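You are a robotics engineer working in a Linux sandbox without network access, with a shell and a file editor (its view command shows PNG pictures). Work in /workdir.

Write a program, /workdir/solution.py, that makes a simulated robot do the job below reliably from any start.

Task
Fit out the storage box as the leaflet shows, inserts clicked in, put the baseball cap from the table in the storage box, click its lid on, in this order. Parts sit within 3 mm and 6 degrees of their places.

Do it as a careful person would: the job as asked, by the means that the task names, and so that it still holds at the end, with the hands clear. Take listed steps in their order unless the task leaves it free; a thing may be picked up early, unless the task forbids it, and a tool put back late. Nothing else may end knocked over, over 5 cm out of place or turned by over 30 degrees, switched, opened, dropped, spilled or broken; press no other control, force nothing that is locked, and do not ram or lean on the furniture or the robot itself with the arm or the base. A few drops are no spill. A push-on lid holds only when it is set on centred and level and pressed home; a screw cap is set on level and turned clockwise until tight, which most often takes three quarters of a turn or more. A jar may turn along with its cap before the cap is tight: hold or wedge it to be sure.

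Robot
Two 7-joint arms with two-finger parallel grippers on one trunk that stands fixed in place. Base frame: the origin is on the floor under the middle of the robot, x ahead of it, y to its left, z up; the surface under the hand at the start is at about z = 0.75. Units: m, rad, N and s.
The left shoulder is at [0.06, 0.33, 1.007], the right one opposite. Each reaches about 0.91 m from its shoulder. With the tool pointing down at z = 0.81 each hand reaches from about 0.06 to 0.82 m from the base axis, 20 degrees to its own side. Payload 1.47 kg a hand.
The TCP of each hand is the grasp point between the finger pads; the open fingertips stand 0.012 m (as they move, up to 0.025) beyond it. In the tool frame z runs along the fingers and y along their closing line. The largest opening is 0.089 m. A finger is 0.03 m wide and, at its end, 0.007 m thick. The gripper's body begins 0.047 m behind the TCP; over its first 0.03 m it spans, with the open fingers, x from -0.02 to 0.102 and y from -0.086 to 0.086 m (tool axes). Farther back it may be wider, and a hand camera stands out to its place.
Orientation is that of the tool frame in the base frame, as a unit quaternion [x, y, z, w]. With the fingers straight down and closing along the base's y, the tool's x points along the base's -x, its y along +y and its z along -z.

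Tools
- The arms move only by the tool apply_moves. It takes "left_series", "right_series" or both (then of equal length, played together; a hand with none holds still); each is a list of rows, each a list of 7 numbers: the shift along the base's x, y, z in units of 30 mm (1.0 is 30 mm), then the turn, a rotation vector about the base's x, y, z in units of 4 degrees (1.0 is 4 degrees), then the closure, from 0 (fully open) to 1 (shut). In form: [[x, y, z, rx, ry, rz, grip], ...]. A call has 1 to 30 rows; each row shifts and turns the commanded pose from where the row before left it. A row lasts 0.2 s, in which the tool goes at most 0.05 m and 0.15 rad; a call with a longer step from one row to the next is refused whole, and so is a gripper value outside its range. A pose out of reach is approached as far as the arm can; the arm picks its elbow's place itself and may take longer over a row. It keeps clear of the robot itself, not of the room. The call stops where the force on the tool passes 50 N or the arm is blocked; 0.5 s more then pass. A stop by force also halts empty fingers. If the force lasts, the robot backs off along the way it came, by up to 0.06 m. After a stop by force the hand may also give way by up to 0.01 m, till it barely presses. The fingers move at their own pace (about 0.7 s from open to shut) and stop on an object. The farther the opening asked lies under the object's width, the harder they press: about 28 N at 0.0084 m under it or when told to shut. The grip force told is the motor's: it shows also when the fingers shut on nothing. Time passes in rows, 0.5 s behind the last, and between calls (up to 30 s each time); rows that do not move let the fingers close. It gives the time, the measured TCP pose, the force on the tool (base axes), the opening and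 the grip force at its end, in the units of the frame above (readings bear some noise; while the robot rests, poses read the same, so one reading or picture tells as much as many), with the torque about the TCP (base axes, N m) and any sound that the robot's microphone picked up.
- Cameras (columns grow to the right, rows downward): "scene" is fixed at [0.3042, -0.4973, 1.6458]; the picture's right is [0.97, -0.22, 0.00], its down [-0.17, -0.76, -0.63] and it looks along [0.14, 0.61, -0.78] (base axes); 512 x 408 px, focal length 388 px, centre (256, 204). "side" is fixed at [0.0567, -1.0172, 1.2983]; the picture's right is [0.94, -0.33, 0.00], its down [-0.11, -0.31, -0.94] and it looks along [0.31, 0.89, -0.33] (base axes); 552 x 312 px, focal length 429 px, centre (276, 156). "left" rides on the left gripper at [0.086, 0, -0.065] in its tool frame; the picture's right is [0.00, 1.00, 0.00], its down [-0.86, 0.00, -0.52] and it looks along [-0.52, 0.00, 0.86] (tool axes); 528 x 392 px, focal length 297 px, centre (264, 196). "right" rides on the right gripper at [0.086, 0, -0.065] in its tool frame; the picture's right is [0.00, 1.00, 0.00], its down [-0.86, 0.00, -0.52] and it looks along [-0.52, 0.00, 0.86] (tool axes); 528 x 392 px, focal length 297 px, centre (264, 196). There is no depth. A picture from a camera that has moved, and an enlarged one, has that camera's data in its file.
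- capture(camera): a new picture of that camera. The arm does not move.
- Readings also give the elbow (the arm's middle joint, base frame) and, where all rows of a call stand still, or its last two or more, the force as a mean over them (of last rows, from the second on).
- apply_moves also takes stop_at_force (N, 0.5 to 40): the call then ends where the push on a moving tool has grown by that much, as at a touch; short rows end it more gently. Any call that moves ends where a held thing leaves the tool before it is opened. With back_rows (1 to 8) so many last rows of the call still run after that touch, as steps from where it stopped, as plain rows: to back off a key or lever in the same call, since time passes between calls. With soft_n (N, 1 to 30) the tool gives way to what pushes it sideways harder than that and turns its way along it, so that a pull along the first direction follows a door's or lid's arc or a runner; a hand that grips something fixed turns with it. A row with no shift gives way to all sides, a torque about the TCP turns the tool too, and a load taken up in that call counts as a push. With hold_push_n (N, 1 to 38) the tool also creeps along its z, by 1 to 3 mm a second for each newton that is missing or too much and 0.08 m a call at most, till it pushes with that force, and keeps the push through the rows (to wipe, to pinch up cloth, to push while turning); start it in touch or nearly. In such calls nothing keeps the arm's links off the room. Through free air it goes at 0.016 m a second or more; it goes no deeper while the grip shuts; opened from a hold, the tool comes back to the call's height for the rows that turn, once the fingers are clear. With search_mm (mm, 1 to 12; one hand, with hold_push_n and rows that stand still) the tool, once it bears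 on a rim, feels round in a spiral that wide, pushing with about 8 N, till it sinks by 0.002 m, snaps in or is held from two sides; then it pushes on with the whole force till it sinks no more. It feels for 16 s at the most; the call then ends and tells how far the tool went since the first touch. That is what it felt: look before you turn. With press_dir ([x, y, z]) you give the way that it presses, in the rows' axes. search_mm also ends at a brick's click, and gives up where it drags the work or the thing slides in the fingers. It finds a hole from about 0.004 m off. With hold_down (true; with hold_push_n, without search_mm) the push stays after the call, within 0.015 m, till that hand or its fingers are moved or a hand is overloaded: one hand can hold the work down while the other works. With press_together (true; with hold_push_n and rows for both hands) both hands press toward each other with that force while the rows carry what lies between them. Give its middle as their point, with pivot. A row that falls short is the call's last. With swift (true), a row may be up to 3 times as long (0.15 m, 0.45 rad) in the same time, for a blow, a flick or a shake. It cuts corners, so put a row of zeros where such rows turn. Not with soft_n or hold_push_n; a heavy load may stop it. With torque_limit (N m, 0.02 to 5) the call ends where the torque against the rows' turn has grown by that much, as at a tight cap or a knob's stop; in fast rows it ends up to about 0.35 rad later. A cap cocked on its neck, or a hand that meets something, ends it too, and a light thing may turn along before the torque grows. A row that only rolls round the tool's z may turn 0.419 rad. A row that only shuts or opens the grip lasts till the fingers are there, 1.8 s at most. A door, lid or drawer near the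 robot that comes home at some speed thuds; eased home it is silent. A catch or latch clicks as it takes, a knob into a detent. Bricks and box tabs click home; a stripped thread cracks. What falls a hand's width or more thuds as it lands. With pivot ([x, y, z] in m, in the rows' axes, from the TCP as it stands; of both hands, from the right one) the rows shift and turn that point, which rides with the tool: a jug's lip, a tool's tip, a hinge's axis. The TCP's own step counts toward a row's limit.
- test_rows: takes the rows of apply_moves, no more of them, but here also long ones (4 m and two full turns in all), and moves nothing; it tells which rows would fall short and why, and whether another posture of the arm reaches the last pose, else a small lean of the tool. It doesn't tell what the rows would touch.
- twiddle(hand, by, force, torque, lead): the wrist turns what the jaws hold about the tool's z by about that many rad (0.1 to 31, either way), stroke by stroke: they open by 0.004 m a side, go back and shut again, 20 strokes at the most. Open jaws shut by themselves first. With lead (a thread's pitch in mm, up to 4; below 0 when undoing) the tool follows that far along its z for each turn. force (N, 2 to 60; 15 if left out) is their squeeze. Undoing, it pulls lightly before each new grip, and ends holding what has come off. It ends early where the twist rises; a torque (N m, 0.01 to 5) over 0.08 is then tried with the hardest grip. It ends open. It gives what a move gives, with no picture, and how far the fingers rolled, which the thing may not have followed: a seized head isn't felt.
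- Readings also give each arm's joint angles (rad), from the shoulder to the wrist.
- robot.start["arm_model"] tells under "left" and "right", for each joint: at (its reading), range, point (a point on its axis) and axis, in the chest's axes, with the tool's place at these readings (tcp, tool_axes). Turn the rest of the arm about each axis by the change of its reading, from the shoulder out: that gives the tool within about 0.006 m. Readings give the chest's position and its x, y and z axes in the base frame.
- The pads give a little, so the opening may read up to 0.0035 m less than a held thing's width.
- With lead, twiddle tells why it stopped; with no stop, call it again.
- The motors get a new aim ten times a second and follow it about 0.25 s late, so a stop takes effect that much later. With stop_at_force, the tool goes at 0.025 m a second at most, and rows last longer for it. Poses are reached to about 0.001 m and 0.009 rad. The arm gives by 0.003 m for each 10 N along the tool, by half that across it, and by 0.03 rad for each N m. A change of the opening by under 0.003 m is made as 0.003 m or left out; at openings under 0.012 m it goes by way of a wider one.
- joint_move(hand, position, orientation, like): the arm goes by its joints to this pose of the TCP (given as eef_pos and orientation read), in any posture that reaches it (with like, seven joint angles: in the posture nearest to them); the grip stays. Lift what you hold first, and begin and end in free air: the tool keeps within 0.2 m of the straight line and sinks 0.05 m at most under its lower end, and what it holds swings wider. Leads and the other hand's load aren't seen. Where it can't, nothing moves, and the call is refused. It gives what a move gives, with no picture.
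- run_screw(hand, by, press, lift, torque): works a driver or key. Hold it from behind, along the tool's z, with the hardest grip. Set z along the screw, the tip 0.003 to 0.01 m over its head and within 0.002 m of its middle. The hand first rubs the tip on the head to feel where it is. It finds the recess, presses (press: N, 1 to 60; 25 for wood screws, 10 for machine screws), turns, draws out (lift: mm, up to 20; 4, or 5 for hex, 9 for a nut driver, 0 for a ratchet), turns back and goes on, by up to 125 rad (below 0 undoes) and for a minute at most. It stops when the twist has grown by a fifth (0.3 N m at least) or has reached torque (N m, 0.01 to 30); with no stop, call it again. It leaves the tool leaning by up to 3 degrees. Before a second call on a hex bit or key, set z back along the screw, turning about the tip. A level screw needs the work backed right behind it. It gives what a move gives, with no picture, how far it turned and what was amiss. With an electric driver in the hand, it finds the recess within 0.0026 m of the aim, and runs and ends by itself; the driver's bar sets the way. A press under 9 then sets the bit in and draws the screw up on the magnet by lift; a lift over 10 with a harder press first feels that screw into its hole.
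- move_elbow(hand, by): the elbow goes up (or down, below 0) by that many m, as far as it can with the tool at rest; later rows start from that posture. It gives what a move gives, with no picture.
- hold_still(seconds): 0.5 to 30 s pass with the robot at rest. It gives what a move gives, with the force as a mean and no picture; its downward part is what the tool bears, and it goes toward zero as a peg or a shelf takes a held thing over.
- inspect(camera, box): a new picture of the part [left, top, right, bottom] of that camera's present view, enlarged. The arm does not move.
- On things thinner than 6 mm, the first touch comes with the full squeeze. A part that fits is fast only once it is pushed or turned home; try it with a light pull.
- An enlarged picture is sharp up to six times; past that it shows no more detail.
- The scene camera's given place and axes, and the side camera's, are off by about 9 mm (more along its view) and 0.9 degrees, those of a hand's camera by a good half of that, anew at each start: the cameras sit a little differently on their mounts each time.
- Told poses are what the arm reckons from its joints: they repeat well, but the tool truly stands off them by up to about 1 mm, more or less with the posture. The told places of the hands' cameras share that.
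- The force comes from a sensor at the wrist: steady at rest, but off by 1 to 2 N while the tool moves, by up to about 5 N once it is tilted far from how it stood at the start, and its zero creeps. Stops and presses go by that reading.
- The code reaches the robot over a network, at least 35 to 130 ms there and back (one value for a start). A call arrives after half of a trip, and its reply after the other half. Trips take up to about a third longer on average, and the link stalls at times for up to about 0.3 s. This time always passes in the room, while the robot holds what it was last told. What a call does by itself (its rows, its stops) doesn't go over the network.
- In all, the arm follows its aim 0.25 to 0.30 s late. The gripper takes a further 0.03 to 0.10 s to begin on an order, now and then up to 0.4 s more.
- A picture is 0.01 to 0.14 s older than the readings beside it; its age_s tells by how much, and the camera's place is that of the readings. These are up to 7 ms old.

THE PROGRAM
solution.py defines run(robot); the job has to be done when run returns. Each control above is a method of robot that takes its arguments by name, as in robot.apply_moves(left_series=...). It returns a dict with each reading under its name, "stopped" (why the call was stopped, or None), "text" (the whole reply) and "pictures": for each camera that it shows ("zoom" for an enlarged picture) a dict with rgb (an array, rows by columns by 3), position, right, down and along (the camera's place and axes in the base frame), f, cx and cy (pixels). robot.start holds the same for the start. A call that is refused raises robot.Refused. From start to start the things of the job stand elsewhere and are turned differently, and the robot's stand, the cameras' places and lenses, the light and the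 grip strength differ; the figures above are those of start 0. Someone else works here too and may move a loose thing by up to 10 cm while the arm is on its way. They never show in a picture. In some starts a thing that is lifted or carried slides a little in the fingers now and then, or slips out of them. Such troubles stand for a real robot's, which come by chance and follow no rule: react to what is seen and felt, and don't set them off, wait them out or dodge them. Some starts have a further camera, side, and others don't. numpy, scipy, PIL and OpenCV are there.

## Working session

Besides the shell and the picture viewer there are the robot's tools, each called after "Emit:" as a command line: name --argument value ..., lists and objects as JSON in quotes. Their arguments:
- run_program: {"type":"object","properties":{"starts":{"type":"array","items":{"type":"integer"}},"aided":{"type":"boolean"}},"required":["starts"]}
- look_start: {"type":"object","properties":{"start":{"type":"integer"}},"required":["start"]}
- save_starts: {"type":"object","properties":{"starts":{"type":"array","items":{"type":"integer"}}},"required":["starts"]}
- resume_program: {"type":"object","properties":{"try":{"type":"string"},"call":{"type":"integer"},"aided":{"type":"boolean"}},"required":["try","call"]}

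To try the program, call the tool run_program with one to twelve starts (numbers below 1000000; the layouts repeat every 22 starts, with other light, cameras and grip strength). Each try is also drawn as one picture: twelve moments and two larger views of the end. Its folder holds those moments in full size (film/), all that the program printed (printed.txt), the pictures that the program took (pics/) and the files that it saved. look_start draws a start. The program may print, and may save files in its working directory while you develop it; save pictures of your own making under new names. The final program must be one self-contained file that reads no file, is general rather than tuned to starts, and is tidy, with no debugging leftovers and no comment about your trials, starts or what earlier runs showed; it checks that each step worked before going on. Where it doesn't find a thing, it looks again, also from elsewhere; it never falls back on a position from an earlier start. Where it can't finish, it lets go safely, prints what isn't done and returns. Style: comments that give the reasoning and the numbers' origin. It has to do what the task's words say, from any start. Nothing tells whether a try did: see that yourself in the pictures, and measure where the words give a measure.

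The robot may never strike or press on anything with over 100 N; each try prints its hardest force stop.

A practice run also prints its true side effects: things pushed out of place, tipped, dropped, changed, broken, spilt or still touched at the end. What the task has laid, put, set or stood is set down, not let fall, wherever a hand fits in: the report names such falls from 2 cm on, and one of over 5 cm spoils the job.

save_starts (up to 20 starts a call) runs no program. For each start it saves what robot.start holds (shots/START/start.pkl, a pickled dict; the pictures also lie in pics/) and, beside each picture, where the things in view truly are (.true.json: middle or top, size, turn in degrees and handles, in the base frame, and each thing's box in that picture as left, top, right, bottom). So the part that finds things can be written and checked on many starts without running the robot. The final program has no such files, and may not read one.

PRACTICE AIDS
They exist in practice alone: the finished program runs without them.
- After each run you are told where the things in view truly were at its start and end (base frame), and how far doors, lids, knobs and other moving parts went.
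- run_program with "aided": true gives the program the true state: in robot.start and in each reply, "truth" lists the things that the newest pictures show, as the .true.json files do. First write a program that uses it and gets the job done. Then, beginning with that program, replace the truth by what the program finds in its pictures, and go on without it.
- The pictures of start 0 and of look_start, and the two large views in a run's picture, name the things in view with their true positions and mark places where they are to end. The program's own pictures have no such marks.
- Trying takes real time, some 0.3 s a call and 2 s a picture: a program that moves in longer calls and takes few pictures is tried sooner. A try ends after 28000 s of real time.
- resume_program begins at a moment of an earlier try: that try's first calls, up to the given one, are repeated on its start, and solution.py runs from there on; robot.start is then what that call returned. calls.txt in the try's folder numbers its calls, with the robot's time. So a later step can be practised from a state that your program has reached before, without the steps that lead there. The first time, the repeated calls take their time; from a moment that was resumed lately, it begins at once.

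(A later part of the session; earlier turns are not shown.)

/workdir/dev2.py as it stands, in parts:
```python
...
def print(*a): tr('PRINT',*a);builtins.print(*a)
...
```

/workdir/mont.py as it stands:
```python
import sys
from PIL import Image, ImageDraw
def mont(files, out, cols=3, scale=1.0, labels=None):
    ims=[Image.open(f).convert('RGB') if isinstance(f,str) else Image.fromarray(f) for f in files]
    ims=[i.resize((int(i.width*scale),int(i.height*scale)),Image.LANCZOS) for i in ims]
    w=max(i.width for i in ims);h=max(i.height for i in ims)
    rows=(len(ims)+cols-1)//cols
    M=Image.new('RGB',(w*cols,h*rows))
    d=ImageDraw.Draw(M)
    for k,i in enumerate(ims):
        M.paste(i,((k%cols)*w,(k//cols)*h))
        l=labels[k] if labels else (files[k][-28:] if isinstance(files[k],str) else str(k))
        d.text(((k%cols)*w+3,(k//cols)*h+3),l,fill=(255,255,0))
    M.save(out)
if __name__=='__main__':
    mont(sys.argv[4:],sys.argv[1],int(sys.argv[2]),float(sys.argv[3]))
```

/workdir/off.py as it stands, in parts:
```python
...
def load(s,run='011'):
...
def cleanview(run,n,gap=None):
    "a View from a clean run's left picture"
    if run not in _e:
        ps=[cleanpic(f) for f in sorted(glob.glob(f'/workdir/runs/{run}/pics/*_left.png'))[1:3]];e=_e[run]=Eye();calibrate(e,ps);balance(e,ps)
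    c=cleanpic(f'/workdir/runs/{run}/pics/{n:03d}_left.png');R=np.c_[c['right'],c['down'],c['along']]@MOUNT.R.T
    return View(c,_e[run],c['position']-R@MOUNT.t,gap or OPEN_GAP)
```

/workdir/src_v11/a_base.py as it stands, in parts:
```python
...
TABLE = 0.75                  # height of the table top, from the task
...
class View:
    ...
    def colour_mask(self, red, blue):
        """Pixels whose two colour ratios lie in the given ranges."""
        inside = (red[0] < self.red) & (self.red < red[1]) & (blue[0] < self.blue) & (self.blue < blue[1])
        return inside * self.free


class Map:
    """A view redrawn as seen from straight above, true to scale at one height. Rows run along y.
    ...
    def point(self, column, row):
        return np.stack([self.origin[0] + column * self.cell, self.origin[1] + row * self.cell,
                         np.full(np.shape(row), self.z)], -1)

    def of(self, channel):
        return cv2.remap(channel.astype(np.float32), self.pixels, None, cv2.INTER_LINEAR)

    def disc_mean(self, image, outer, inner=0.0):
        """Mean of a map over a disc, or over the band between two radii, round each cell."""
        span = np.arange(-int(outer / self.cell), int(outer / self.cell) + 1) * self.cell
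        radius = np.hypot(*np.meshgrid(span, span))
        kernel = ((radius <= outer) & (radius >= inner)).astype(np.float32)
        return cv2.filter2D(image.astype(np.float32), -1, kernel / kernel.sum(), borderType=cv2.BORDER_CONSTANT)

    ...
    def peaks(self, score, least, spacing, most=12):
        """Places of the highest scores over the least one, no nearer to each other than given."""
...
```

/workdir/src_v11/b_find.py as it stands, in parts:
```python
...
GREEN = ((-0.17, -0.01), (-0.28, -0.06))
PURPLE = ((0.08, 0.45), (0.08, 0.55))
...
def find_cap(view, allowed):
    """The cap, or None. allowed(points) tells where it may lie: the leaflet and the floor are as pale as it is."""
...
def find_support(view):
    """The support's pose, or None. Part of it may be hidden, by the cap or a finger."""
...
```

```bash
cd /workdir; sed -n 283,472p src/e_job.py
```

```text
            self.note_part(Part(part.kind, part.pose.shifted(drag[2]), sure=part.sure))
        return bool(drag)

    def fetch(self, kind):
        """Get a part of this kind into the left hand, held as it has to go in. Gives its pose in the tool's frame."""
        for _ in range(8):
            part = self.seek(kind)
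            self.loose = [other for other in self.loose if other is not part]
            ground = self.ground()
            grip = next((grip for grip in free_grips(self.left, part, ground, proper_grips) if grip.seats), None)
            if grip:
                return self.pick(self.left, part, grip, ground)
            if not self.set_aside(part, ground):
                # What is in the way may have been moved since it was seen.
                self.loose += [part] * (kind is not Support)
                self.locate_box()
                self.locate_cap(self.cap.t)
                raise Trouble(f"neither hand can get at the {kind.name}")
            if kind is Support:                   # it may have drawn the cap along
                self.cap = find_cap(self.look_at(self.cap.t, 0.36, self.left), self.on_table) or self.cap
        raise Trouble(f"the {kind.name} won't lie so that it can be taken")

    def in_hand(self, view, kind, held):
        """Where a part really sits in the left hand; as it was believed to, if the view doesn't tell."""
        tool = self.left.pose
        guesses = [tool * held.nudged(np.multiply(kind.slide, [k, k, 0, 0, 0, 0])) for k in (0, -1.5, 1.5)]
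        part = Part.fitted(kind, view, guesses, kind.slide, (10, 5, 2, 2), kind.held_contours)
        return tool.inverse() * part.pose if part.share > 0.5 else held

    def fingertips_on(self, point, R, gap):
        """Set the fingertips' lowest edge down on a point. Gives how far above it they met something, or None."""
        left = self.left
        left.rise(min(left.pose.t[2] + 0.02, point[2] + 0.045))
        left.open_to(gap)
        tool = tips_on(point, R, gap)
        left.travel(tool.shifted(0.03 * UP))
        left.move(tool.shifted(0.014 * UP), 0.005, 0.0008, guard=6)
        return left.pose.t[2] - tool.t[2] if left.touch(0.022) else None

    def drag(self, name, point, R, by, gap):
        """Drag a thing along with the fingertips on this point of its top."""
        left = self.left
        if self.fingertips_on(point, R, gap) is None:
            raise Trouble(f"the {name} is not felt where it should be")
        left.shift(-0.002 * UP)
        left.shift(by, 0.005, settle=1)
        left.shift(0.03 * UP)

    # ----- the inserts

    def lies_home(self, support):
        """Level and low about where the box is, it can only be inside, though it may have shoved the box along."""
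        local = self.box.inverse() * support.pose
        return apart(local.t, (0, 0)) < 0.04 and local.t[2] < 0.012 and local.tilt < 3 and abs(local.yaw) < 15

    def lay_support(self):
        """Lower the support into the box by a rib. Gives it as it is then seen to lie."""
        left = self.left
        held = self.fetch(Support)
        goal = self.box.shifted(BOX_FLOOR * UP)
        # 15 mm above the rim, a look tells how it sits in the hand.
        self.carry(left, Support, held, goal * held.inverse(), 0.115, self.ground())
        tool = goal * self.in_hand(left.look(), Support, held).inverse()
        left.move(tool.shifted(0.115 * UP), within=0.001)
        left.move(tool.shifted(0.016 * UP), 0.005, 0.001, guard=4)
        if not left.touch(0.030):
            raise Trouble("the support meets no floor")
        # Opened any wider, the gripper's linkage would meet the box's wall.
        self.release(left, 0.011)
        left.rise()
        left.open_to(OPEN_GAP)
        return self.locate_support(goal.t)

    def place_support(self):
        """Get the support to lie flat in the box. It has no catch; it is centred once the inserts give a hold on it."""
        # After a slip it may lie anywhere, or even where it belongs.
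        support = None if self.left_at is None else self.seek(Support)
        if support and not self.lies_home(support):
            # Lying in the box or on it, it hides the box's lines.
            ground = self.ground()
            if ground.in_box(support.t) or support.corners[:, 2].max() > TABLE + 0.07:
                if not self.set_aside(support, ground):
                    raise Trouble("neither hand can get at the crown support")
            self.locate_box()
            support = None
        support = support or self.lay_support()
        if not self.lies_home(support):
            raise Trouble("the support doesn't lie flat on the box's floor")
        self.fitted = True
        self.note_support(support.pose)
        # The cap may have lain on the support and been drawn along.
        self.locate_cap(self.cap.t)

    def insert(self, kind, seat):
        """Set a part into its seat, let go, and press it home with the fingertips. Rings and capsules click in
        only one way up, which can't be seen; one that stays silent is noted as upside down."""
        left = self.left
        if self.left_at is not None:              # what went wrong may have shifted the box
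            self.locate_box()
        held = self.fetch(kind)

        def aim(height):
            return (self.at_seat(kind, seat) * held.inverse()).shifted(height * UP)

        self.carry(left, kind, held, aim(0), 0.11, self.ground())
        view = left.look()
        held = self.in_hand(view, kind, held)
        if not self.track_support(view):
            raise Trouble("the support is no longer where it was")
        left.snapped = False
        # Pegs and sockets take a part from 2 mm off. One that has slid unseen is off the way the hand faces.
        for shift in (0, 0.003, -0.003):
            left.move(aim(0.025), 0.012, 0.0015)
            view = left.look()
            held = self.in_hand(view, kind, held)
            self.track_support(view)
            left.move(aim(0.018).shifted(shift * self.at_seat(kind, seat).R[:, 0]), 0.004, 0.0006)
            if left.touch(0.026) and left.pose.t[2] < aim(0.006).t[2]:
                break
        else:
            raise Trouble(f"the {kind.name} doesn't go into its seat")
        # A firm push would slide it in the grip, so that is left to the fingertips.
        left.press(6)
        home = Pose.level(*(left.pose * held).t[:2], self.at_seat(kind, seat).t[2])
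        self.release(left, kind.width + 0.005)
        # The fingers are spread so that they stand on either side of a ring's peg.
        spread = max(0, kind.width - 0.026)
        rise = self.fingertips_on(home((0, 0, kind.middle)), hand(facing_of(left.pose.R), 15), spread)
        if rise is None or abs(rise) > 0.005:
            raise Trouble(f"the {kind.name} is not felt in its seat")
        if not left.snapped:
            left.press(10 if kind is Rest else FIRM)       # the rest only sits on its pegs
        left.shift(0.03 * UP)
        if kind is not Rest and not left.snapped:
            self.loose.append(Part(kind, home * OVER, sure=True))
            raise Trouble(f"the {kind.name} doesn't click in this way up")
        self.seated.append((kind, seat))
        left.rise()
        left.open_to(OPEN_GAP)

    def check_inserts(self):
        """Look that all are still home, and fit again any that has been knocked out."""
        self.locate_box()
        view = self.left.look()
        for kind, seat in INSERTS:
            part = Part.fitted(kind, view, [self.at_seat(kind, seat)], [0.002] * 3 + [1] * 3, (3, 2, 2))
            if (kind, seat) in self.seated and part.share < 0.4 and not part.shows_in(view):
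                self.seated.remove((kind, seat))
        for kind, seat in INSERTS:
            if (kind, seat) not in self.seated:
                self.insert(kind, seat)

    def steer_support(self, kind, seat, grip, moves):
        """Hold a seated part and take the support through poses, given in its own frame as it lies now."""
        left, inside = self.left, self.support.inverse() * self.at_seat(kind, seat) * grip.held.inverse()
        left.open_to(grip.opening)
        self.reach_down(left, (self.support * inside).shifted(0.04 * UP), self.ground())
        self.track_support(left.look())
        left.move((self.support * inside).shifted(0.02 * UP), 0.005, 0.0015)
        left.move(self.support * inside, 0.004, 0.001, guard=8)
        left.open_to(grip.width - SQUEEZE)
        if not left.gripping:
            raise Trouble(f"the fingers missed the {kind.name}")
        start = self.support.inverse() * left.pose
        for move in moves:
            left.move(self.support * move * start, 0.002, 0.0006)
        self.release(left, grip.opening)
        left.rise()
        left.open_to(OPEN_GAP)
        self.locate_box()

    def askew(self):
        """The arm can only lay the lid on a box that points about straight away from the robot."""
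        return abs(self.box.yaw + 89) > 5

    def centre_support(self):
        """The support can slide PLAY each way from the box's middle, more than the 3 mm allowed. So it is held
        by a ring and pushed till the box slides along with it, and then drawn back by its play; first across
        the box, then along it. Across, where it sometimes shifts as the fingers open, the rims tell what is left."""
        self.locate_support(self.likeliest(self.support.t))
        if self.askew():
            grip = Grip(Part(Rest, Pose()), 0, 15, 0.003, seats=True)
            self.steer_support(Rest, REST_SEAT, grip, [Pose.level(0, 0, 0, -90 - self.box.yaw)])
        grip = Grip(Part(Ring, Pose()), 0, 25, 0.003, 0.006, spare=0.010, seats=True)
        out, back = 2 * PLAY + 0.002, PLAY + 0.002
        # It is left 0.5 mm ahead, since it creeps back by up to 2 mm when the lid's shove makes the box slide.
        moves = [(out, 0), (back, 0), (back, out), (back, back + 0.0005)]
        for _ in range(4):
            self.steer_support(Ring, RING_PEGS[0], grip, [Pose.level(x, y, 0) for x, y in moves])
            moves = [(off_centre(self.left.look(), self.support)[0], 0)]
```

```bash
cd /workdir; R=runs/049_start128/pics; python3 mont.py /tmp/a.png 3 1.0 $R/717_left.png $R/720_left.png $R/724_left.png $R/744_left.png $R/747_left.png $R/748_left.png $R/750_left.png $R/755_left.png $R/774_left.png $R/778_left.png $R/781_left.png $R/783_left.png; grep -n "def find_cap" -A62 src/b_find.py; grep -n "def cap_pinch" -A40 src/d_plan.py; cat t76.py t77.py
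```

```text
67:def find_cap(view, allowed):
68-    """The cap, or None. allowed(points) tells where it may lie: the leaflet and the floor are as pale as it is."""
69-    def largest(mask, counted):
70-        labels = cv2.connectedComponents(mask.astype(np.uint8))[1]
71-        return mask & (labels == np.bincount(labels[counted], minlength=1).argmax())
72-
73-    chart = Map(view, TABLE + 0.02, 0.002)
74-    points = chart.point(*np.indices(chart.free.shape)[::-1])
75-    green, purple = (chart.of(view.colour_mask(*colour)) * allowed(points) for colour in (GREEN, PURPLE))
76-    cloth = chart.disc_mean(green + purple, 0.008) > 0.55
77-    # The flower on the crown's front, 28 mm across, is near the cap's centre of weight.
78-    flowers = chart.peaks(chart.disc_mean(purple, 0.012) * (chart.disc_mean(green, 0.035, 0.02) > 0.5), 0.25, 0.03, 1)
79-    if flowers:
80-        cloth &= np.linalg.norm(points - flowers[0], axis=2) < 0.165
81-    cloth = largest(cloth, cloth)
82-    # Spread out it covers 0.033 m^2; the brim rest, which is near in colour, a tenth of that.
83-    if not 0.007 < cloth.sum() * chart.cell ** 2 < 0.055:
84-        return None
85-    middle = points[cloth].mean(axis=0)
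86-    # Upside down, it shows the brim's black underside. The black hem and strap are too narrow to count.
87-    black = chart.of(view.colour_mask(*BLACK) * (view.grey < 0.4 * np.median(chart.of(view.grey)[cloth])))
88-    black *= allowed(points) & (np.linalg.norm(points - middle, axis=2) < 0.17)
89-    whole = largest(cloth | (chart.disc_mean(chart.disc_mean(black, 0.016) > 0.9, 0.022) > 0.01), cloth)
90-    brim = points[whole & (black > 0.5)]
91-    if len(brim) * chart.cell ** 2 > 0.003:
92-        yaw = bearing(middle - brim.mean(axis=0))
93-    else:
94-        whole, longest = cloth, np.linalg.eigh(np.cov(points[cloth][:, :2].T))[1][:, 1]
95-        # The brim's end is blunt and the back tapers, so the cloth is skewed towards the back.
96-        yaw = bearing(longest * np.sign((((points[cloth] - middle)[:, :2] @ longest) ** 3).sum()))
97-    whole = points[whole]
98-    if len(whole) * chart.cell ** 2 < 0.011:
99-        return None
100-    outline = whole[cv2.convexHull(whole[:, :2].astype(np.float32), returnPoints=False)[:, 0]]
101-    if flowers:
102-        return Cap(outline, flowers[0], 0.155, yaw)
103-    # Without the flower: where there is cloth all round, near the middle. It may hang by most of its length.
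104-    fit = chart.disc_mean(cloth, 0.03) - 4 * np.linalg.norm(points - whole.mean(axis=0), axis=2)
105-    return Cap(outline, points.reshape(-1, 3)[fit.argmax()], 0.21, yaw)
106-
107-
108-def support_contours(view, pose, sockets=True):
109-    points, normals = SUPPORT_OUTLINE
110-    # Where the plate's edge faces the camera, its lower rim is the outline.
111-    facing = ((pose.inverse()(view.camera.t) - points) * normals).sum(axis=1) > 0
112-    blueness = (view.rgb[..., 2] - view.rgb[..., 0]) / (view.rgb.sum(axis=2) + 30)
113-    contours = [Contour(points - np.outer(facing, PLATE * UP), normals, blueness, "fall", 0.012)]
114-    if sockets:
115-        contours.append(Contour(*SOCKET_MOUTHS, view.grey, "rise", 1.5))
116-    return contours
117-
118-
119-def find_support(view):
120-    """The support's pose, or None. Part of it may be hidden, by the cap or a finger."""
121-    mask = view.colour_mask(*BLUE)
122-
123-    def fitted(z, tilts, leeway, reaches):
124-        chart = Map(view, z, 0.004)
125-        blue = chart.of(mask)
126-        if blue.sum() * chart.cell ** 2 < 0.015:                  # under a third of the plate
127-            return []
128-        score = np.float32(blue - 0.3 * chart.free * (1 - blue))
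129-        places = chart.best_places([(score, SUPPORT_OUTLINE[0])], range(0, 180, 3), 1, filled=True)
359:def cap_pinch(arm, cap, box, ground):
360-    """The tool's pose for pinching the cap, with the fingertips as low as they may go; None if there is none.
361-    The place is the flower, or as near to it as the box's walls leave room for the hand."""
362-    rim, outward = rounded_rectangle(0.109, 0.176, 0.047, BOX_RIM)
363-    nearest = np.linalg.norm((box(rim) - cap.pinch)[:, :2], axis=1).argmin()
364-    rim, outward = box(rim[nearest]), box.R @ outward[nearest]
365-    beyond, aside = (cap.outline - rim) @ outward, (cap.pinch - rim) @ outward
366-    places = [np.r_[cap.pinch[:2], TABLE - 0.01] + np.sign(aside) * way * outward for way in (0, 0.02, 0.04, 0.06)]
367-    facings = [wrap(cap.yaw, 180), box.yaw + 90, box.yaw, box.yaw + 180]
368-    ways = list(product(places, facings))
369-    if beyond.min() < -0.025 and beyond.max() > 0.025:
370-        # Where its crown hangs over the wall, the ridge above the rim is best. A brim that leans there gives no hold.
371-        ways.insert(len(facings) * (abs(aside) > 0.03), (rim + 0.003 * UP, wrap(bearing(outward) + 90, 180)))
372-    closing = np.concatenate([hand_points(gap) for gap in (0, 0.02, 0.04, 0.06)])
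373-    for (place, facing), lean in product(ways, (25, 35, 45, 10)):
374-        R = hand(facing, lean)
375-        tool, spare = Pose(R, place - R @ [0, 0, tip_depth(0)]), 0.005 if place[2] > TABLE else 0.025
376-        if ground.in_box(place):
377-            # The fingers must not catch an insert through the cloth. The ribs stand 47 mm high.
378-            tool, spare = tool.shifted(ground.depth(tool(closing), 0.005) * UP), 0.001
379-            if tool((0, 0, tip_depth(0)))[2] > TABLE + 0.058:
380-                continue
381-        above, tried = tool.shifted(spare * UP), any(apart(tool.t, pose.t) < 0.015 for pose in arm.missed)
382-        if not tried and ground.room(above(hand_points(0.06))) and arm.reaches(above):
383-            return tool
384-    return None
385-
386-
387-def way_out(arm, plate, cap, ground):
388-    """The cap's brim often lies on the support, and would be tipped over if that rose under it. This gives the
389-    shortest level shift that draws the support's plate, just lifted, well clear of the cap and meets nothing else."""
390-    points = np.r_[plate, arm.pose(hand_points(Support.width))]
391-    for clear, distance, direction in product((0.03, 0.01), np.arange(0, 0.25, 0.02), range(0, 360, 15)):
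392-        by = distance * heading(direction)
393-        if gap_between(plate + by, cap.outline) > clear:
394-            if not distance or arm.reaches(arm.pose.shifted(by)) and not any(
395-                    ground.buried(points + share * by) for share in np.linspace(0.1, 1, 10)):
396-                return by
397-    return np.zeros(3)
exec(open('t74.py').read().split("if __name__")[0])
print('off',[(np.round(off_centre(v,p)*1e3-tt*1e3,1)).tolist() for v,p,tt in V])
class Rb: start=pickle.load(open('shots/0/start.pkl','rb'))
L=Arm(Rb,'left',dict(Rb.start,stopped=None))
ims=[];lab=[]
def show(v,tag,box=None):
    if box is None:
        s=find_support(v);box=s and Pose.level(*s.t[:2],TABLE,wrap(s.yaw+90,180)-90)
    on=lambda p:(p[...,0]>.15)&(p[...,1]<.8)&~((p[...,0]>box.t[0]+.19)&(p[...,1]>box.t[1]-.17))
    c=find_cap(v,on);im=(v.rgb*1.5).clip(0,255).astype('u1');o=tag
    if c:
        cv2.polylines(im,[np.int32(v.project(c.outline))],True,(255,255,0),1);a,b=np.int32(v.project(np.array([c.pinch,c.pinch+.06*heading(c.yaw)])));cv2.arrowedLine(im,tuple(a.tolist()),tuple(b.tolist()),(255,0,0),2)
        parts=[Part(k,box.shifted(.003*UP)*Pose.level(*s,PLATE+k.middle,0)) for k,s in INSERTS]
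        t=cap_pinch(L,c,box,chart_ground(Pose.level(.4,-.3,TABLE,90),box,None,parts,box.shifted(.003*UP)))
        ol=box.inverse()(v.at_height(v.project(c.outline),.85))
        o+=' gap %.0f in %s'%(gap_between(c.outline,box(BOX_OUTLINE))*1e3,(np.abs(ol[:,:2])<[.109,.176]).all())
        if t:
            tip=t((0,0,tip_depth(0)));o+=' tipz %.0f lean %.0f'%((tip[2]-TABLE)*1e3,180-t.tilt)
            a,b=np.int32(v.project(np.array([tip-.03*t.R[:,1],tip+.03*t.R[:,1]])));cv2.line(im,tuple(a.tolist()),tuple(b.tolist()),(0,255,255),2)
    ims.append(im);lab.append(o)
r='045_start108';b=find_support(cleanview(r,437));b=Pose.level(*b.t[:2],TABLE,b.yaw)
for n in(440,466,473,499,504,532): show(cleanview(r,n),'%d'%n,b)
show(cleanview(r,444,.06),'444',b)
r='045_start106';b=find_support(cleanview(r,615));b=Pose.level(*b.t[:2],TABLE,b.yaw)
for n in(27,618): show(cleanview(r,n),'%d'%n,b)
for n in(641,677,703,725): show(cleanview(r,n),'%d'%n)
for v,p,tt in V[:3]: show(v,'ok',Pose.level(*p.t[:2],TABLE,p.yaw))
mont(ims,'/tmp/a.png',4,.8,lab)
import glob,pickle,sys,numpy as np
def ns(d):
    g={}
    for f in sorted(glob.glob(f'/workdir/{d}/[a-e]_*.py')): exec(compile(open(f).read(),f,'exec'),g)
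    return g
A,B=ns('src_v8'),ns('src');n=0
for run in sorted(glob.glob('runs/04[02]_*')):
    D=pickle.load(open(f'{run}/log.pkl','rb'));st=D['states'][1][2];bx=st['box'][2];D=D['log'];o=[]
    on=lambda p:(p[...,0]>.15)&(p[...,1]<.8)&~((p[...,0]>bx[0]+.19)&(p[...,1]>bx[1]-.17))
    for i,c in enumerate(D):
        if not(i<4 or 'cap' in c['tag'] or c['tag']=='centre_support'): continue
        r=[]
        for g in (A,B):
            last=[x for x in D if x['cam']==c['cam']][-1]['eye'];e=g['Eye']();e.mount=g['Pose'](*last[:2]);e.white=last[2]
            r.append(g['find_cap'](g['View'](c,e,c['last'][c['cam']+'_eef_pos'],c['last'][c['cam']+'_finger_gap']),on))
        a,b=r;n+=1
        if (a is None)!=(b is None): o.append((i,c['tag'][-12:],'new' if b else 'lost',b and b.t.round(2)[:2].tolist()))
        elif a and (np.linalg.norm(a.t-b.t)>.002 or np.linalg.norm(a.pinch-b.pinch)>.002 or abs(a.yaw-b.yaw)>2): o.append((i,c['tag'][-12:],((b.t-a.t)[:2]*1e3).round().tolist(),((b.pinch-a.pinch)[:2]*1e3).round().tolist(),round(b.yaw-a.yaw),b.hang))
    print(run[5:],o)
print(n)
```

View /tmp/a.png

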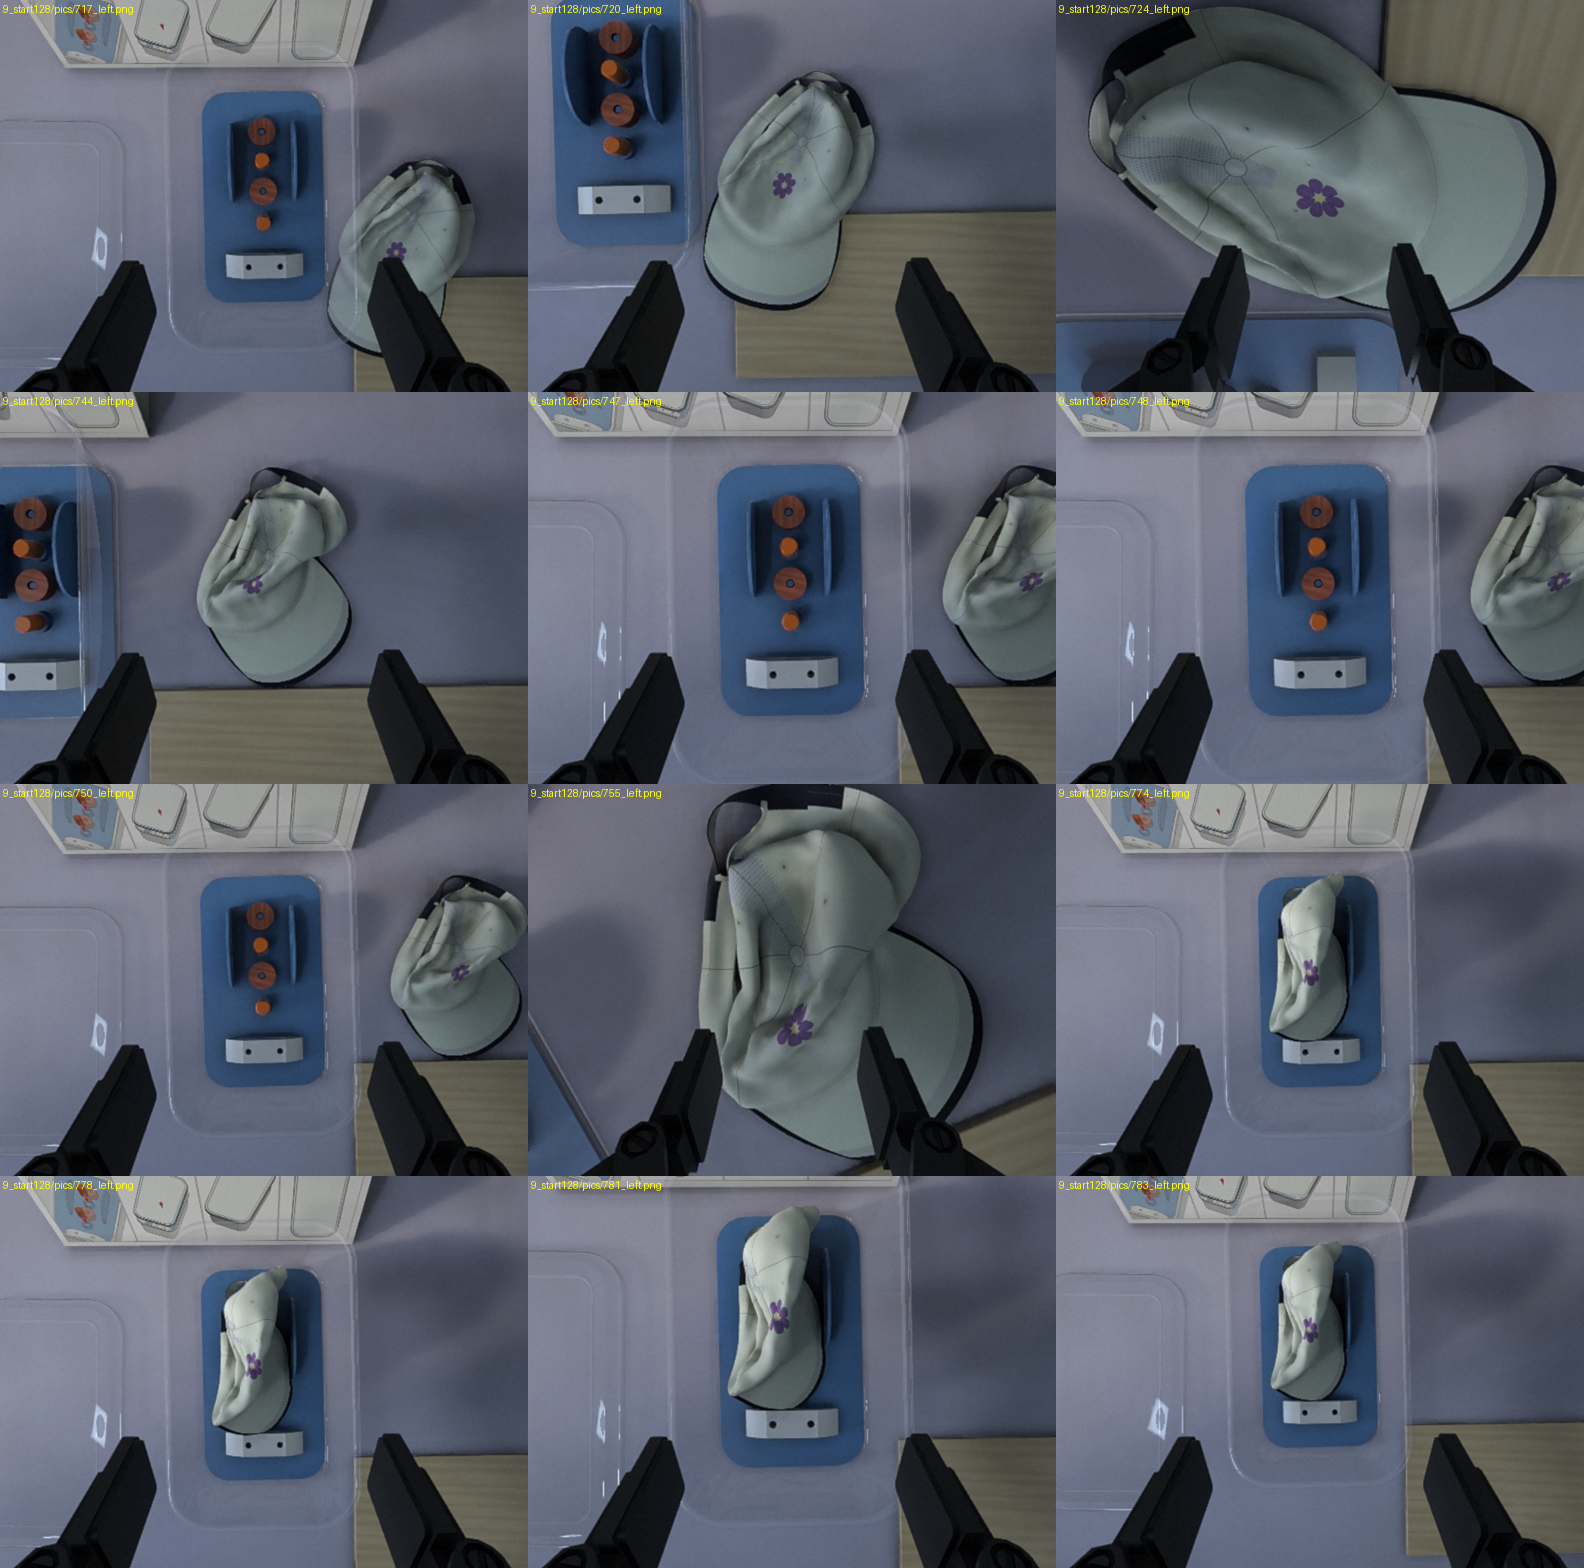

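```bash
cd /workdir; sed -n 1,66p src/b_find.py; cat > t85.py <<'E'
from off import *
import sys
def dbg(run,n):
    view=cleanview(run,n);s=find_support(view);
    allowed=lambda p:(p[...,0]>.15)&(p[...,1]<.8)&~((p[...,0]>BX[0]+.19)&(p[...,1]>BX[1]-.17))
    chart = Map(view, TABLE + 0.02, 0.002)
    points = chart.point(*np.indices(chart.free.shape)[::-1])
    gm,pm=view.colour_mask(*GREEN),view.colour_mask(*PURPLE)
    green, purple = (chart.of(m) * allowed(points) for m in (gm,pm))
    cloth = chart.disc_mean(green + purple, 0.008) > 0.55
    flowers = chart.peaks(chart.disc_mean(purple, 0.012) * (chart.disc_mean(green, 0.035, 0.02) > 0.5), 0.25, 0.03, 1)
    lab=cv2.connectedComponents(cloth.astype('u1'))[1];a=np.sort(np.bincount(lab[cloth]))[::-1][:4]*chart.cell**2
    print(run,n,'areas',np.round(a*1e3,1),'flowers',flowers,'cap',find_cap(view,allowed) is not None)
    im=view.rgb.clip(0,255).copy()*1.3;im[gm>.5]=im[gm>.5]*.5+[120,0,0];im[pm>.5]=[0,255,255]
    return im.clip(0,255).astype('u1')
BX=find_support(cleanview('049_start128',747)).t;print(BX)
mont([dbg('049_start128',n) for n in (720,744,774,778,781,783)],'/tmp/a.png',3,1)
E
python3 t85.py
```

```text
# ---------------------------------------------------------------- the things (sizes as measured in pictures)

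BOARD = 0.008                 # thickness of the wooden board that the parts are laid out on
BOARD_OUTLINE = rounded_rectangle(0.240, 0.100, 0.001, BOARD)

# The crown support, from the middle of its underside; its y points to the end with the ribs.
PLATE = 0.002
SUPPORT_SIZE = (0.0879, 0.154, 0.0365)              # half width, half length, corner radius
SOCKETS = [(0, -0.036), (0, 0.050)]
SOCKET_TOP = 0.0114
RING_PEGS = [(0, 0.008), (0, 0.092)]
REST_SEAT = (0, -0.098)                             # midway between its two pegs
RIB_X = 0.045
RIBS = [np.array([[x, 0.051 - 0.059 * np.cos(a), PLATE + 0.040 * np.sin(a)] for a in np.linspace(0, np.pi, 15)])
        for x in (-RIB_X, RIB_X)]                   # the crests of its two arches, which are 4 mm thick
SUPPORT_OUTLINE = rounded_rectangle(*SUPPORT_SIZE, PLATE)
SOCKET_MOUTHS = [np.concatenate(v) for v in zip(*(circle(0.01046, SOCKET_TOP, c, 24) for c in SOCKETS))]

# The box and the lid are clear. What shows of them are thin lines, where the plastic bends.
BOX_FLOOR, BOX_RIM = 0.003, 0.100
BOX_OUTLINE = rounded_rectangle(0.113, 0.180, 0.050, BOX_RIM)[0]
BOX_LINES = [(rounded_rectangle(0.0766, 0.1427, 0.0217, 0.0012), "bright"),
             (rounded_rectangle(0.1072, 0.1744, 0.0456, 0.0965), "bright")]
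LID_SIZE, LID_TOP = (0.1165, 0.1835, 0.055), 0.015
LID_LINES = [(rounded_rectangle(0.0804, 0.1481, 0.0206, 0.0121), "bright"),
             (rounded_rectangle(0.1150, 0.1802, 0.0536, 0.0054), "dark")]

# Colours, as ranges of the log ratios red/green and blue/green less the table's.
BLUE = ((-0.9, -0.14), (0.07, 0.7))
CEDAR = ((0.36, 0.8), (-0.58, -0.15))
ORANGE = ((0.42, 1.1), (-1.6, -0.62))
WOOD = ((0.0, 0.25), (-0.55, -0.2))
LILAC = ((-0.08, 0.08), (-0.06, 0.1))
PALE = ((-0.12, 0.06), (-0.2, -0.03))
GREEN = ((-0.17, -0.01), (-0.28, -0.06))
PURPLE = ((0.08, 0.45), (0.08, 0.55))
BLACK = ((-0.16, 0.2), (-0.2, 0.25))


def find_board(views):
    """The board's pose, or None. Its place matters because parts lie both on it and right beside it."""
    def contours(view, _):
        return [Contour(*BOARD_OUTLINE, (view.rgb[..., 1] - view.rgb[..., 2]) / (view.grey + 10), "fall", 0.02)]

    guesses = []
    for view in views:
        chart = Map(view, TABLE + BOARD, 0.005)
        score = chart.of(view.colour_mask(*WOOD)) - chart.of(view.colour_mask(*LILAC))
        guesses += chart.best_places([(score, BOARD_OUTLINE[0])], range(0, 180, 3), 1, filled=True)
    fits = [fit_pose(views, guess.shifted(-BOARD * UP), contours, [0.02, 0.02, 0, 0, 0, 4], (14, 6, 3, 2))
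            for guess in guesses]
    pose, _, count = max(fits, key=lambda fit: fit[2], default=(None, 0, 0))
    return pose if count > 50 else None           # 0.3 m of its edge


class Cap:
    """The cap as it lies: its outline, a place on its crown to pinch, how far it will hang from there, and the
    direction from brim to back."""

    def __init__(self, outline, pinch, hang, yaw):
        self.outline, self.pinch, self.hang, self.yaw = outline, pinch, hang, yaw
        self.t = (outline.min(axis=0) + outline.max(axis=0)) / 2


[0.63 0.39 0.75]
049_start128 720 areas [34.8  0.9  0.1  0. ] flowers [array([0.55, 0.19, 0.77])] cap True
049_start128 744 areas [23.3  0.7  0.2  0.2] flowers [array([0.64, 0.13, 0.77])] cap True
049_start128 774 areas [8.5 0.5 0.1 0. ] flowers [array([0.64, 0.4 , 0.77])] cap False
049_start128 778 areas [8.7 0.6 0.1 0. ] flowers [array([0.64, 0.4 , 0.77])] cap False
049_start128 781 areas [9.4 0.6 0. ] flowers [array([0.66, 0.4 , 0.77])] cap False
049_start128 783 areas [8.9 0.5 0.1 0.1] flowers [array([0.65, 0.39, 0.77])] cap False
```

View /tmp/a.png

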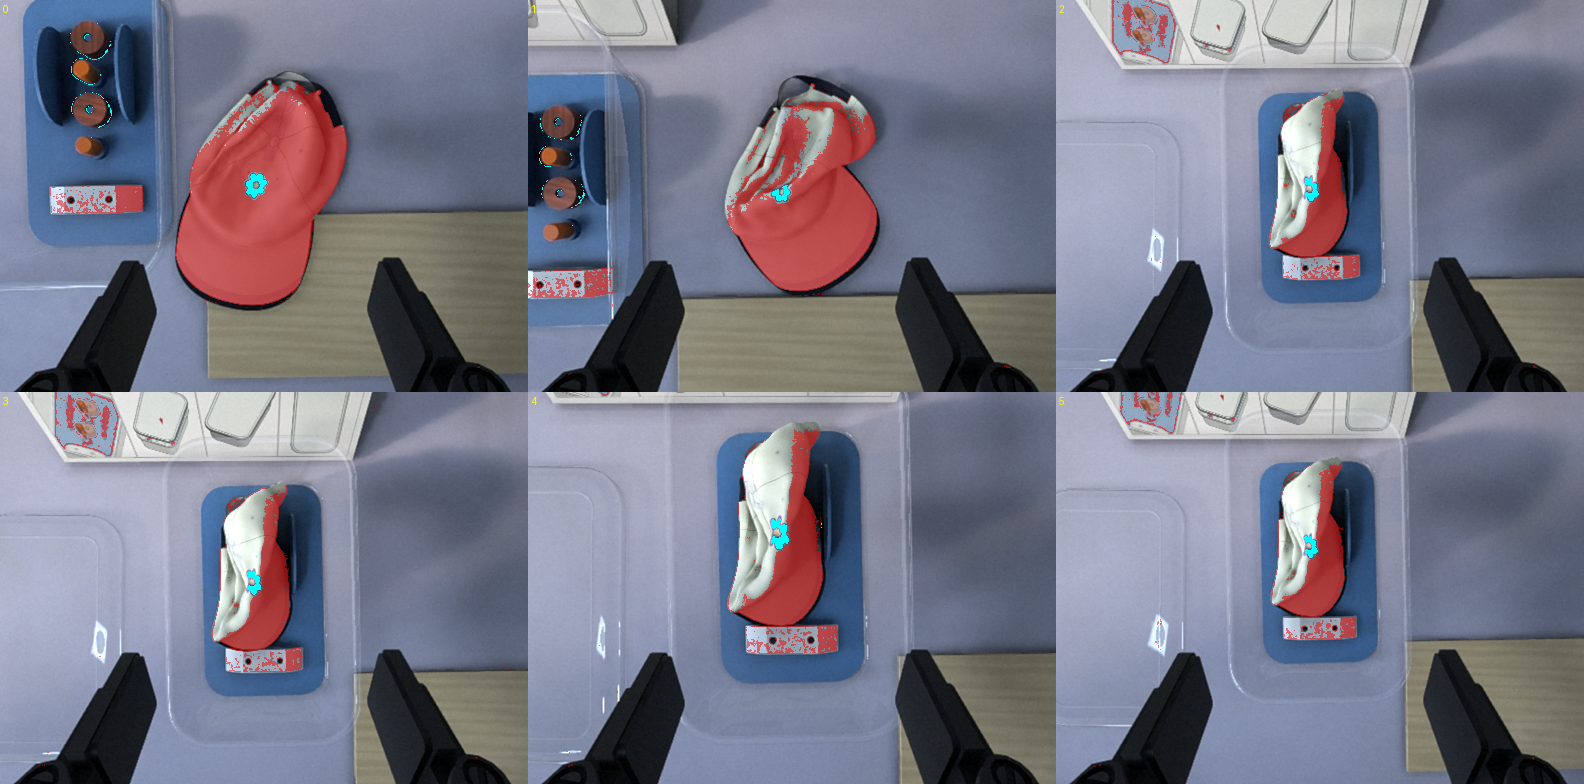

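```bash
cd /workdir; grep -n "def colour_mask" -B2 -A16 src/a_base.py; grep -n "def balance" -A22 src/a_base.py; grep -n "def gap_between" -A14 src/*.py; grep -n "class View" -A32 src/a_base.py; grep -n "class Map" -A62 src/a_base.py; nproc
```

```text
233-        return self.sample(self.free, self.project(points)) > 0.99
234-
235:    def colour_mask(self, red, blue):
236-        """Pixels whose two colour ratios lie in the given ranges."""
237-        inside = (red[0] < self.red) & (self.red < red[1]) & (blue[0] < self.blue) & (self.blue < blue[1])
238-        return inside * self.free
239-
240-
241-class Map:
242-    """A view redrawn as seen from straight above, true to scale at one height. Rows run along y.
243-    All maps of a view cover the same ground."""
244-
245-    def __init__(self, view, z, cell, reach=0.6):
246-        height, width = view.grey.shape
247-        rays = view.ray([[0, 0], [width, 0], [0, height], [width, height]])
248-        rays[:, 2] = np.minimum(rays[:, 2], -0.05)
249-        foot = view.camera.t[:2]
250-        spread = np.clip(rays[:, :2] * (TABLE - view.camera.t[2]) / rays[:, 2:], -reach, reach)
251-        self.origin, self.cell, self.z = foot + spread.min(axis=0), cell, z
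441:def balance(eye, pictures):
442-    """Take the table's colour as white: in views from above it is by far the commonest nearly grey one."""
443-    views = [View(picture, Eye()) for picture in pictures]
444-    colours = np.concatenate([cv2.blur(np.dstack([view.red, view.blue]), (5, 5))[view.free > 0] for view in views])
445-    # The cameras' casts are up to 0.15 either way; the lilac table itself lies at (0.03, 0.08).
446-    counts, reds, blues = np.histogram2d(*colours.T, bins=50, range=[(-0.22, 0.28), (-0.17, 0.33)])
447-    red, blue = np.unravel_index(cv2.GaussianBlur(counts, (0, 0), 1.5).argmax(), counts.shape)
448-    eye.white = np.median(colours[np.linalg.norm(colours - [reds[red], blues[blue]], axis=1) < 0.05], axis=0)
src/a_base.py:58:def gap_between(a, b):
src/a_base.py-59-    """How far apart two convex outlines lie, seen from above; below nil where they overlap."""
src/a_base.py-60-    ways = np.array([heading(direction) for direction in range(0, 360, 10)]).T
src/a_base.py-61-    return ((b @ ways).min(axis=0) - (a @ ways).max(axis=0)).max()
src/a_base.py-62-
src/a_base.py-63-
src/a_base.py-64-def wrap(degrees, period=360):
src/a_base.py-65-    return (degrees + period / 2) % period - period / 2
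src/a_base.py-66-
src/a_base.py-67-
src/a_base.py-68-def turn(axis, degrees):
src/a_base.py-69-    return Rotation.from_rotvec(np.radians(degrees) * unit(axis)).as_matrix()
src/a_base.py-70-
src/a_base.py-71-
src/a_base.py-72-def angle_between(a, b):
186:class View:
187-    """One picture, with the camera's place and the channels that edges are looked for in."""
188-
189-    def __init__(self, picture, eye, tcp=(0, 0, 0), gap=OPEN_GAP):
190-        # The camera is placed from the TCP's reading, so that what it sees is in the terms the arm moves in.
191-        u, _, v = np.linalg.svd(np.c_[picture["right"], picture["down"], picture["along"]])
192-        self.tool = Pose(u @ v @ MOUNT.R.T, tcp)
193-        self.camera = self.tool * eye.mount
194-        self.focal = picture["f"]
195-        self.centre = np.array([picture["cx"], picture["cy"]]) - 0.5
196-        self.rgb = picture["rgb"].astype(np.float32)
197-        self.grey = self.rgb.mean(axis=2)
198-        # Log ratios to green hardly change with shade; the table's own are taken as white.
199-        # The 4 counts keep the grain of dark pixels from passing for colour.
200-        log = np.log(cv2.GaussianBlur(self.rgb, (0, 0), 0.6) + 4)
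201-        self.red = log[..., 0] - log[..., 1] - np.float32(eye.white[0])
202-        self.blue = log[..., 2] - log[..., 1] - np.float32(eye.white[1])
203-        # For placing an edge a channel has to be linear. This one is nil on the wood, whose red ratio lies
204-        # 0.1 over the table's, lit or shaded.
205-        self.warmth = self.rgb[..., 0] - np.float32(np.exp(eye.white[0] + 0.1)) * self.rgb[..., 1]
206-        hidden = np.zeros(self.grey.shape, np.uint8)
207-        for corners in block_corners(finger_blocks(gap)):
208-            outline = cv2.convexHull(np.round(self.project(self.tool(corners))).astype(np.int32))
209-            cv2.fillConvexPoly(hidden, outline, 1)
210-        self.free = 1 - cv2.dilate(hidden, np.ones((5, 5), np.uint8)).astype(np.float32)
211-
212-    def project(self, points):
213-        local = (points - self.camera.t) @ self.camera.R
214-        return self.focal * local[..., :2] / np.maximum(local[..., 2:], 0.005) + self.centre
215-
216-    def ray(self, pixels):
217-        plane = (np.asarray(pixels, float) - self.centre) / self.focal
218-        return np.concatenate([plane, np.ones_like(plane[..., :1])], -1) @ self.camera.R.T
241:class Map:
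242-    """A view redrawn as seen from straight above, true to scale at one height. Rows run along y.
243-    All maps of a view cover the same ground."""
244-
245-    def __init__(self, view, z, cell, reach=0.6):
246-        height, width = view.grey.shape
247-        rays = view.ray([[0, 0], [width, 0], [0, height], [width, height]])
248-        rays[:, 2] = np.minimum(rays[:, 2], -0.05)
249-        foot = view.camera.t[:2]
250-        spread = np.clip(rays[:, :2] * (TABLE - view.camera.t[2]) / rays[:, 2:], -reach, reach)
251-        self.origin, self.cell, self.z = foot + spread.min(axis=0), cell, z
252-        columns, rows = (np.ptp(spread, axis=0) / cell).astype(int)
253-        pixels = view.project(self.point(*np.meshgrid(np.arange(columns), np.arange(rows))))
254-        self.pixels = np.clip(pixels, -9, 9999).astype(np.float32)
255-        self.free = self.of(view.free) > 0.99
256-
257-    def point(self, column, row):
258-        return np.stack([self.origin[0] + column * self.cell, self.origin[1] + row * self.cell,
259-                         np.full(np.shape(row), self.z)], -1)
260-
261-    def of(self, channel):
262-        return cv2.remap(channel.astype(np.float32), self.pixels, None, cv2.INTER_LINEAR)
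263-
264-    def disc_mean(self, image, outer, inner=0.0):
265-        """Mean of a map over a disc, or over the band between two radii, round each cell."""
266-        span = np.arange(-int(outer / self.cell), int(outer / self.cell) + 1) * self.cell
267-        radius = np.hypot(*np.meshgrid(span, span))
268-        kernel = ((radius <= outer) & (radius >= inner)).astype(np.float32)
269-        return cv2.filter2D(image.astype(np.float32), -1, kernel / kernel.sum(), borderType=cv2.BORDER_CONSTANT)
270-
271-    def drawn(self, points, yaw, filled=False):
272-        """A kernel for filter2D that holds an outline (or all inside it), turned by yaw and summing to 1."""
273-        half = int(np.linalg.norm(points[:, :2], axis=1).max() / self.cell) + 2
274-        kernel = np.zeros((2 * half + 1, 2 * half + 1), np.uint8)
275-        corners = np.round(16 * ((points @ turn(UP, yaw).T)[:, :2] / self.cell + half)).astype(np.int32)
276-        if filled:
277-            cv2.fillPoly(kernel, [corners], 255, shift=4)
278-        else:
279-            cv2.polylines(kernel, [corners], True, 255, lineType=cv2.LINE_AA, shift=4)
280-        return kernel.astype(np.float32) / kernel.sum()
281-
282-    def best_places(self, layers, yaws, most, filled=False):
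283-        """Level poses at which outlines cover most of their maps, best first; layers are (map, outline) pairs."""
284-        best, best_yaw = np.full(self.free.shape, -1.0), np.zeros(self.free.shape)
285-        for yaw in yaws:
286-            score = sum(cv2.filter2D(image, -1, self.drawn(points, yaw, filled), borderType=cv2.BORDER_CONSTANT)
287-                        for image, points in layers)
288-            best_yaw[score > best] = yaw
289-            best = np.maximum(best, score)
290-        return [Pose.level(*p, self.value(best_yaw, p)) for p in self.peaks(best, 1e-4, 0.015, most)]
291-
292-    def value(self, image, point):
293-        """A map's value at a point; the nearest one, for a point off the map."""
294-        column, row = np.round((point[:2] - self.origin) / self.cell).astype(int)
295-        return image[np.clip(row, 0, image.shape[0] - 1), np.clip(column, 0, image.shape[1] - 1)]
296-
297-    def blob(self, mask, near=(0, 0), radius=np.inf):
298-        """The middle of what a mask holds near a point, and the bearing of its longest extent."""
299-        points = self.point(*np.nonzero(mask > 0.5)[::-1])[:, :2]
300-        points = points[np.linalg.norm(points - near[:2], axis=1) < radius]
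301-        return points.mean(axis=0), bearing(np.linalg.eigh(np.cov(points.T))[1][:, 1])
302-
303-    def peaks(self, score, least, spacing, most=12):
2
```

```bash
cd /workdir; cat > t86.py <<'E'
from off import *
from multiprocessing import Pool
def one(r):
    run=r[5:]
    J=[(int(f.split('/')[-1][:-10]),json.load(open(f))) for f in sorted(glob.glob(r+'/pics/*_left.json'),key=lambda f:int(f.split('/')[-1][:-10]))]
    if not J: return None
    k=[n for n,j in J if abs(j['position'][2]-1.18)<.008]
    if not k: return None
    return run,k
R=[x for x in map(one,sorted(glob.glob('runs/045_*')+glob.glob('runs/048_*')+glob.glob('runs/049_*'))) if x]
pickle.dump(R,open('/tmp/R.pkl','wb'))
ims=[];lab=[]
for run,k in R:
    v=cleanview(run,k[-1]);ims.append((v.rgb[40:380,150:390]*1.4).clip(0,255).astype('u1'));lab.append(run[-3:]+' %d'%k[-1])
print([(r[-3:],k[-5:]) for r,k in R])
mont(ims,'/tmp/a.png',9,.85,lab)
E
python3 t86.py
```

```text
[('100', [590]), ('101', [572]), ('102', [551]), ('103', [449]), ('104', [579]), ('105', [683]), ('106', [725]), ('107', [601]), ('108', [466, 475, 499, 510, 532]), ('109', [454]), ('111', [616]), ('112', [558, 583]), ('113', [574, 601]), ('114', [723, 748]), ('115', [0, 687, 713]), ('116', [504, 529]), ('117', [441, 468]), ('118', [690, 716]), ('119', [641, 666]), ('120', [585, 610]), ('121', [677, 702]), ('122', [569, 594]), ('123', [456, 481]), ('124', [0, 614, 639]), ('125', [424, 450]), ('126', [546, 572]), ('127', [662, 688]), ('128', [774, 778, 831, 890, 943]), ('129', [626, 651]), ('130', [385, 411]), ('131', [434, 461, 465, 495, 544]), ('132', [563, 589]), ('133', [702, 728]), ('134', [539, 564]), ('135', [576, 601])]
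```

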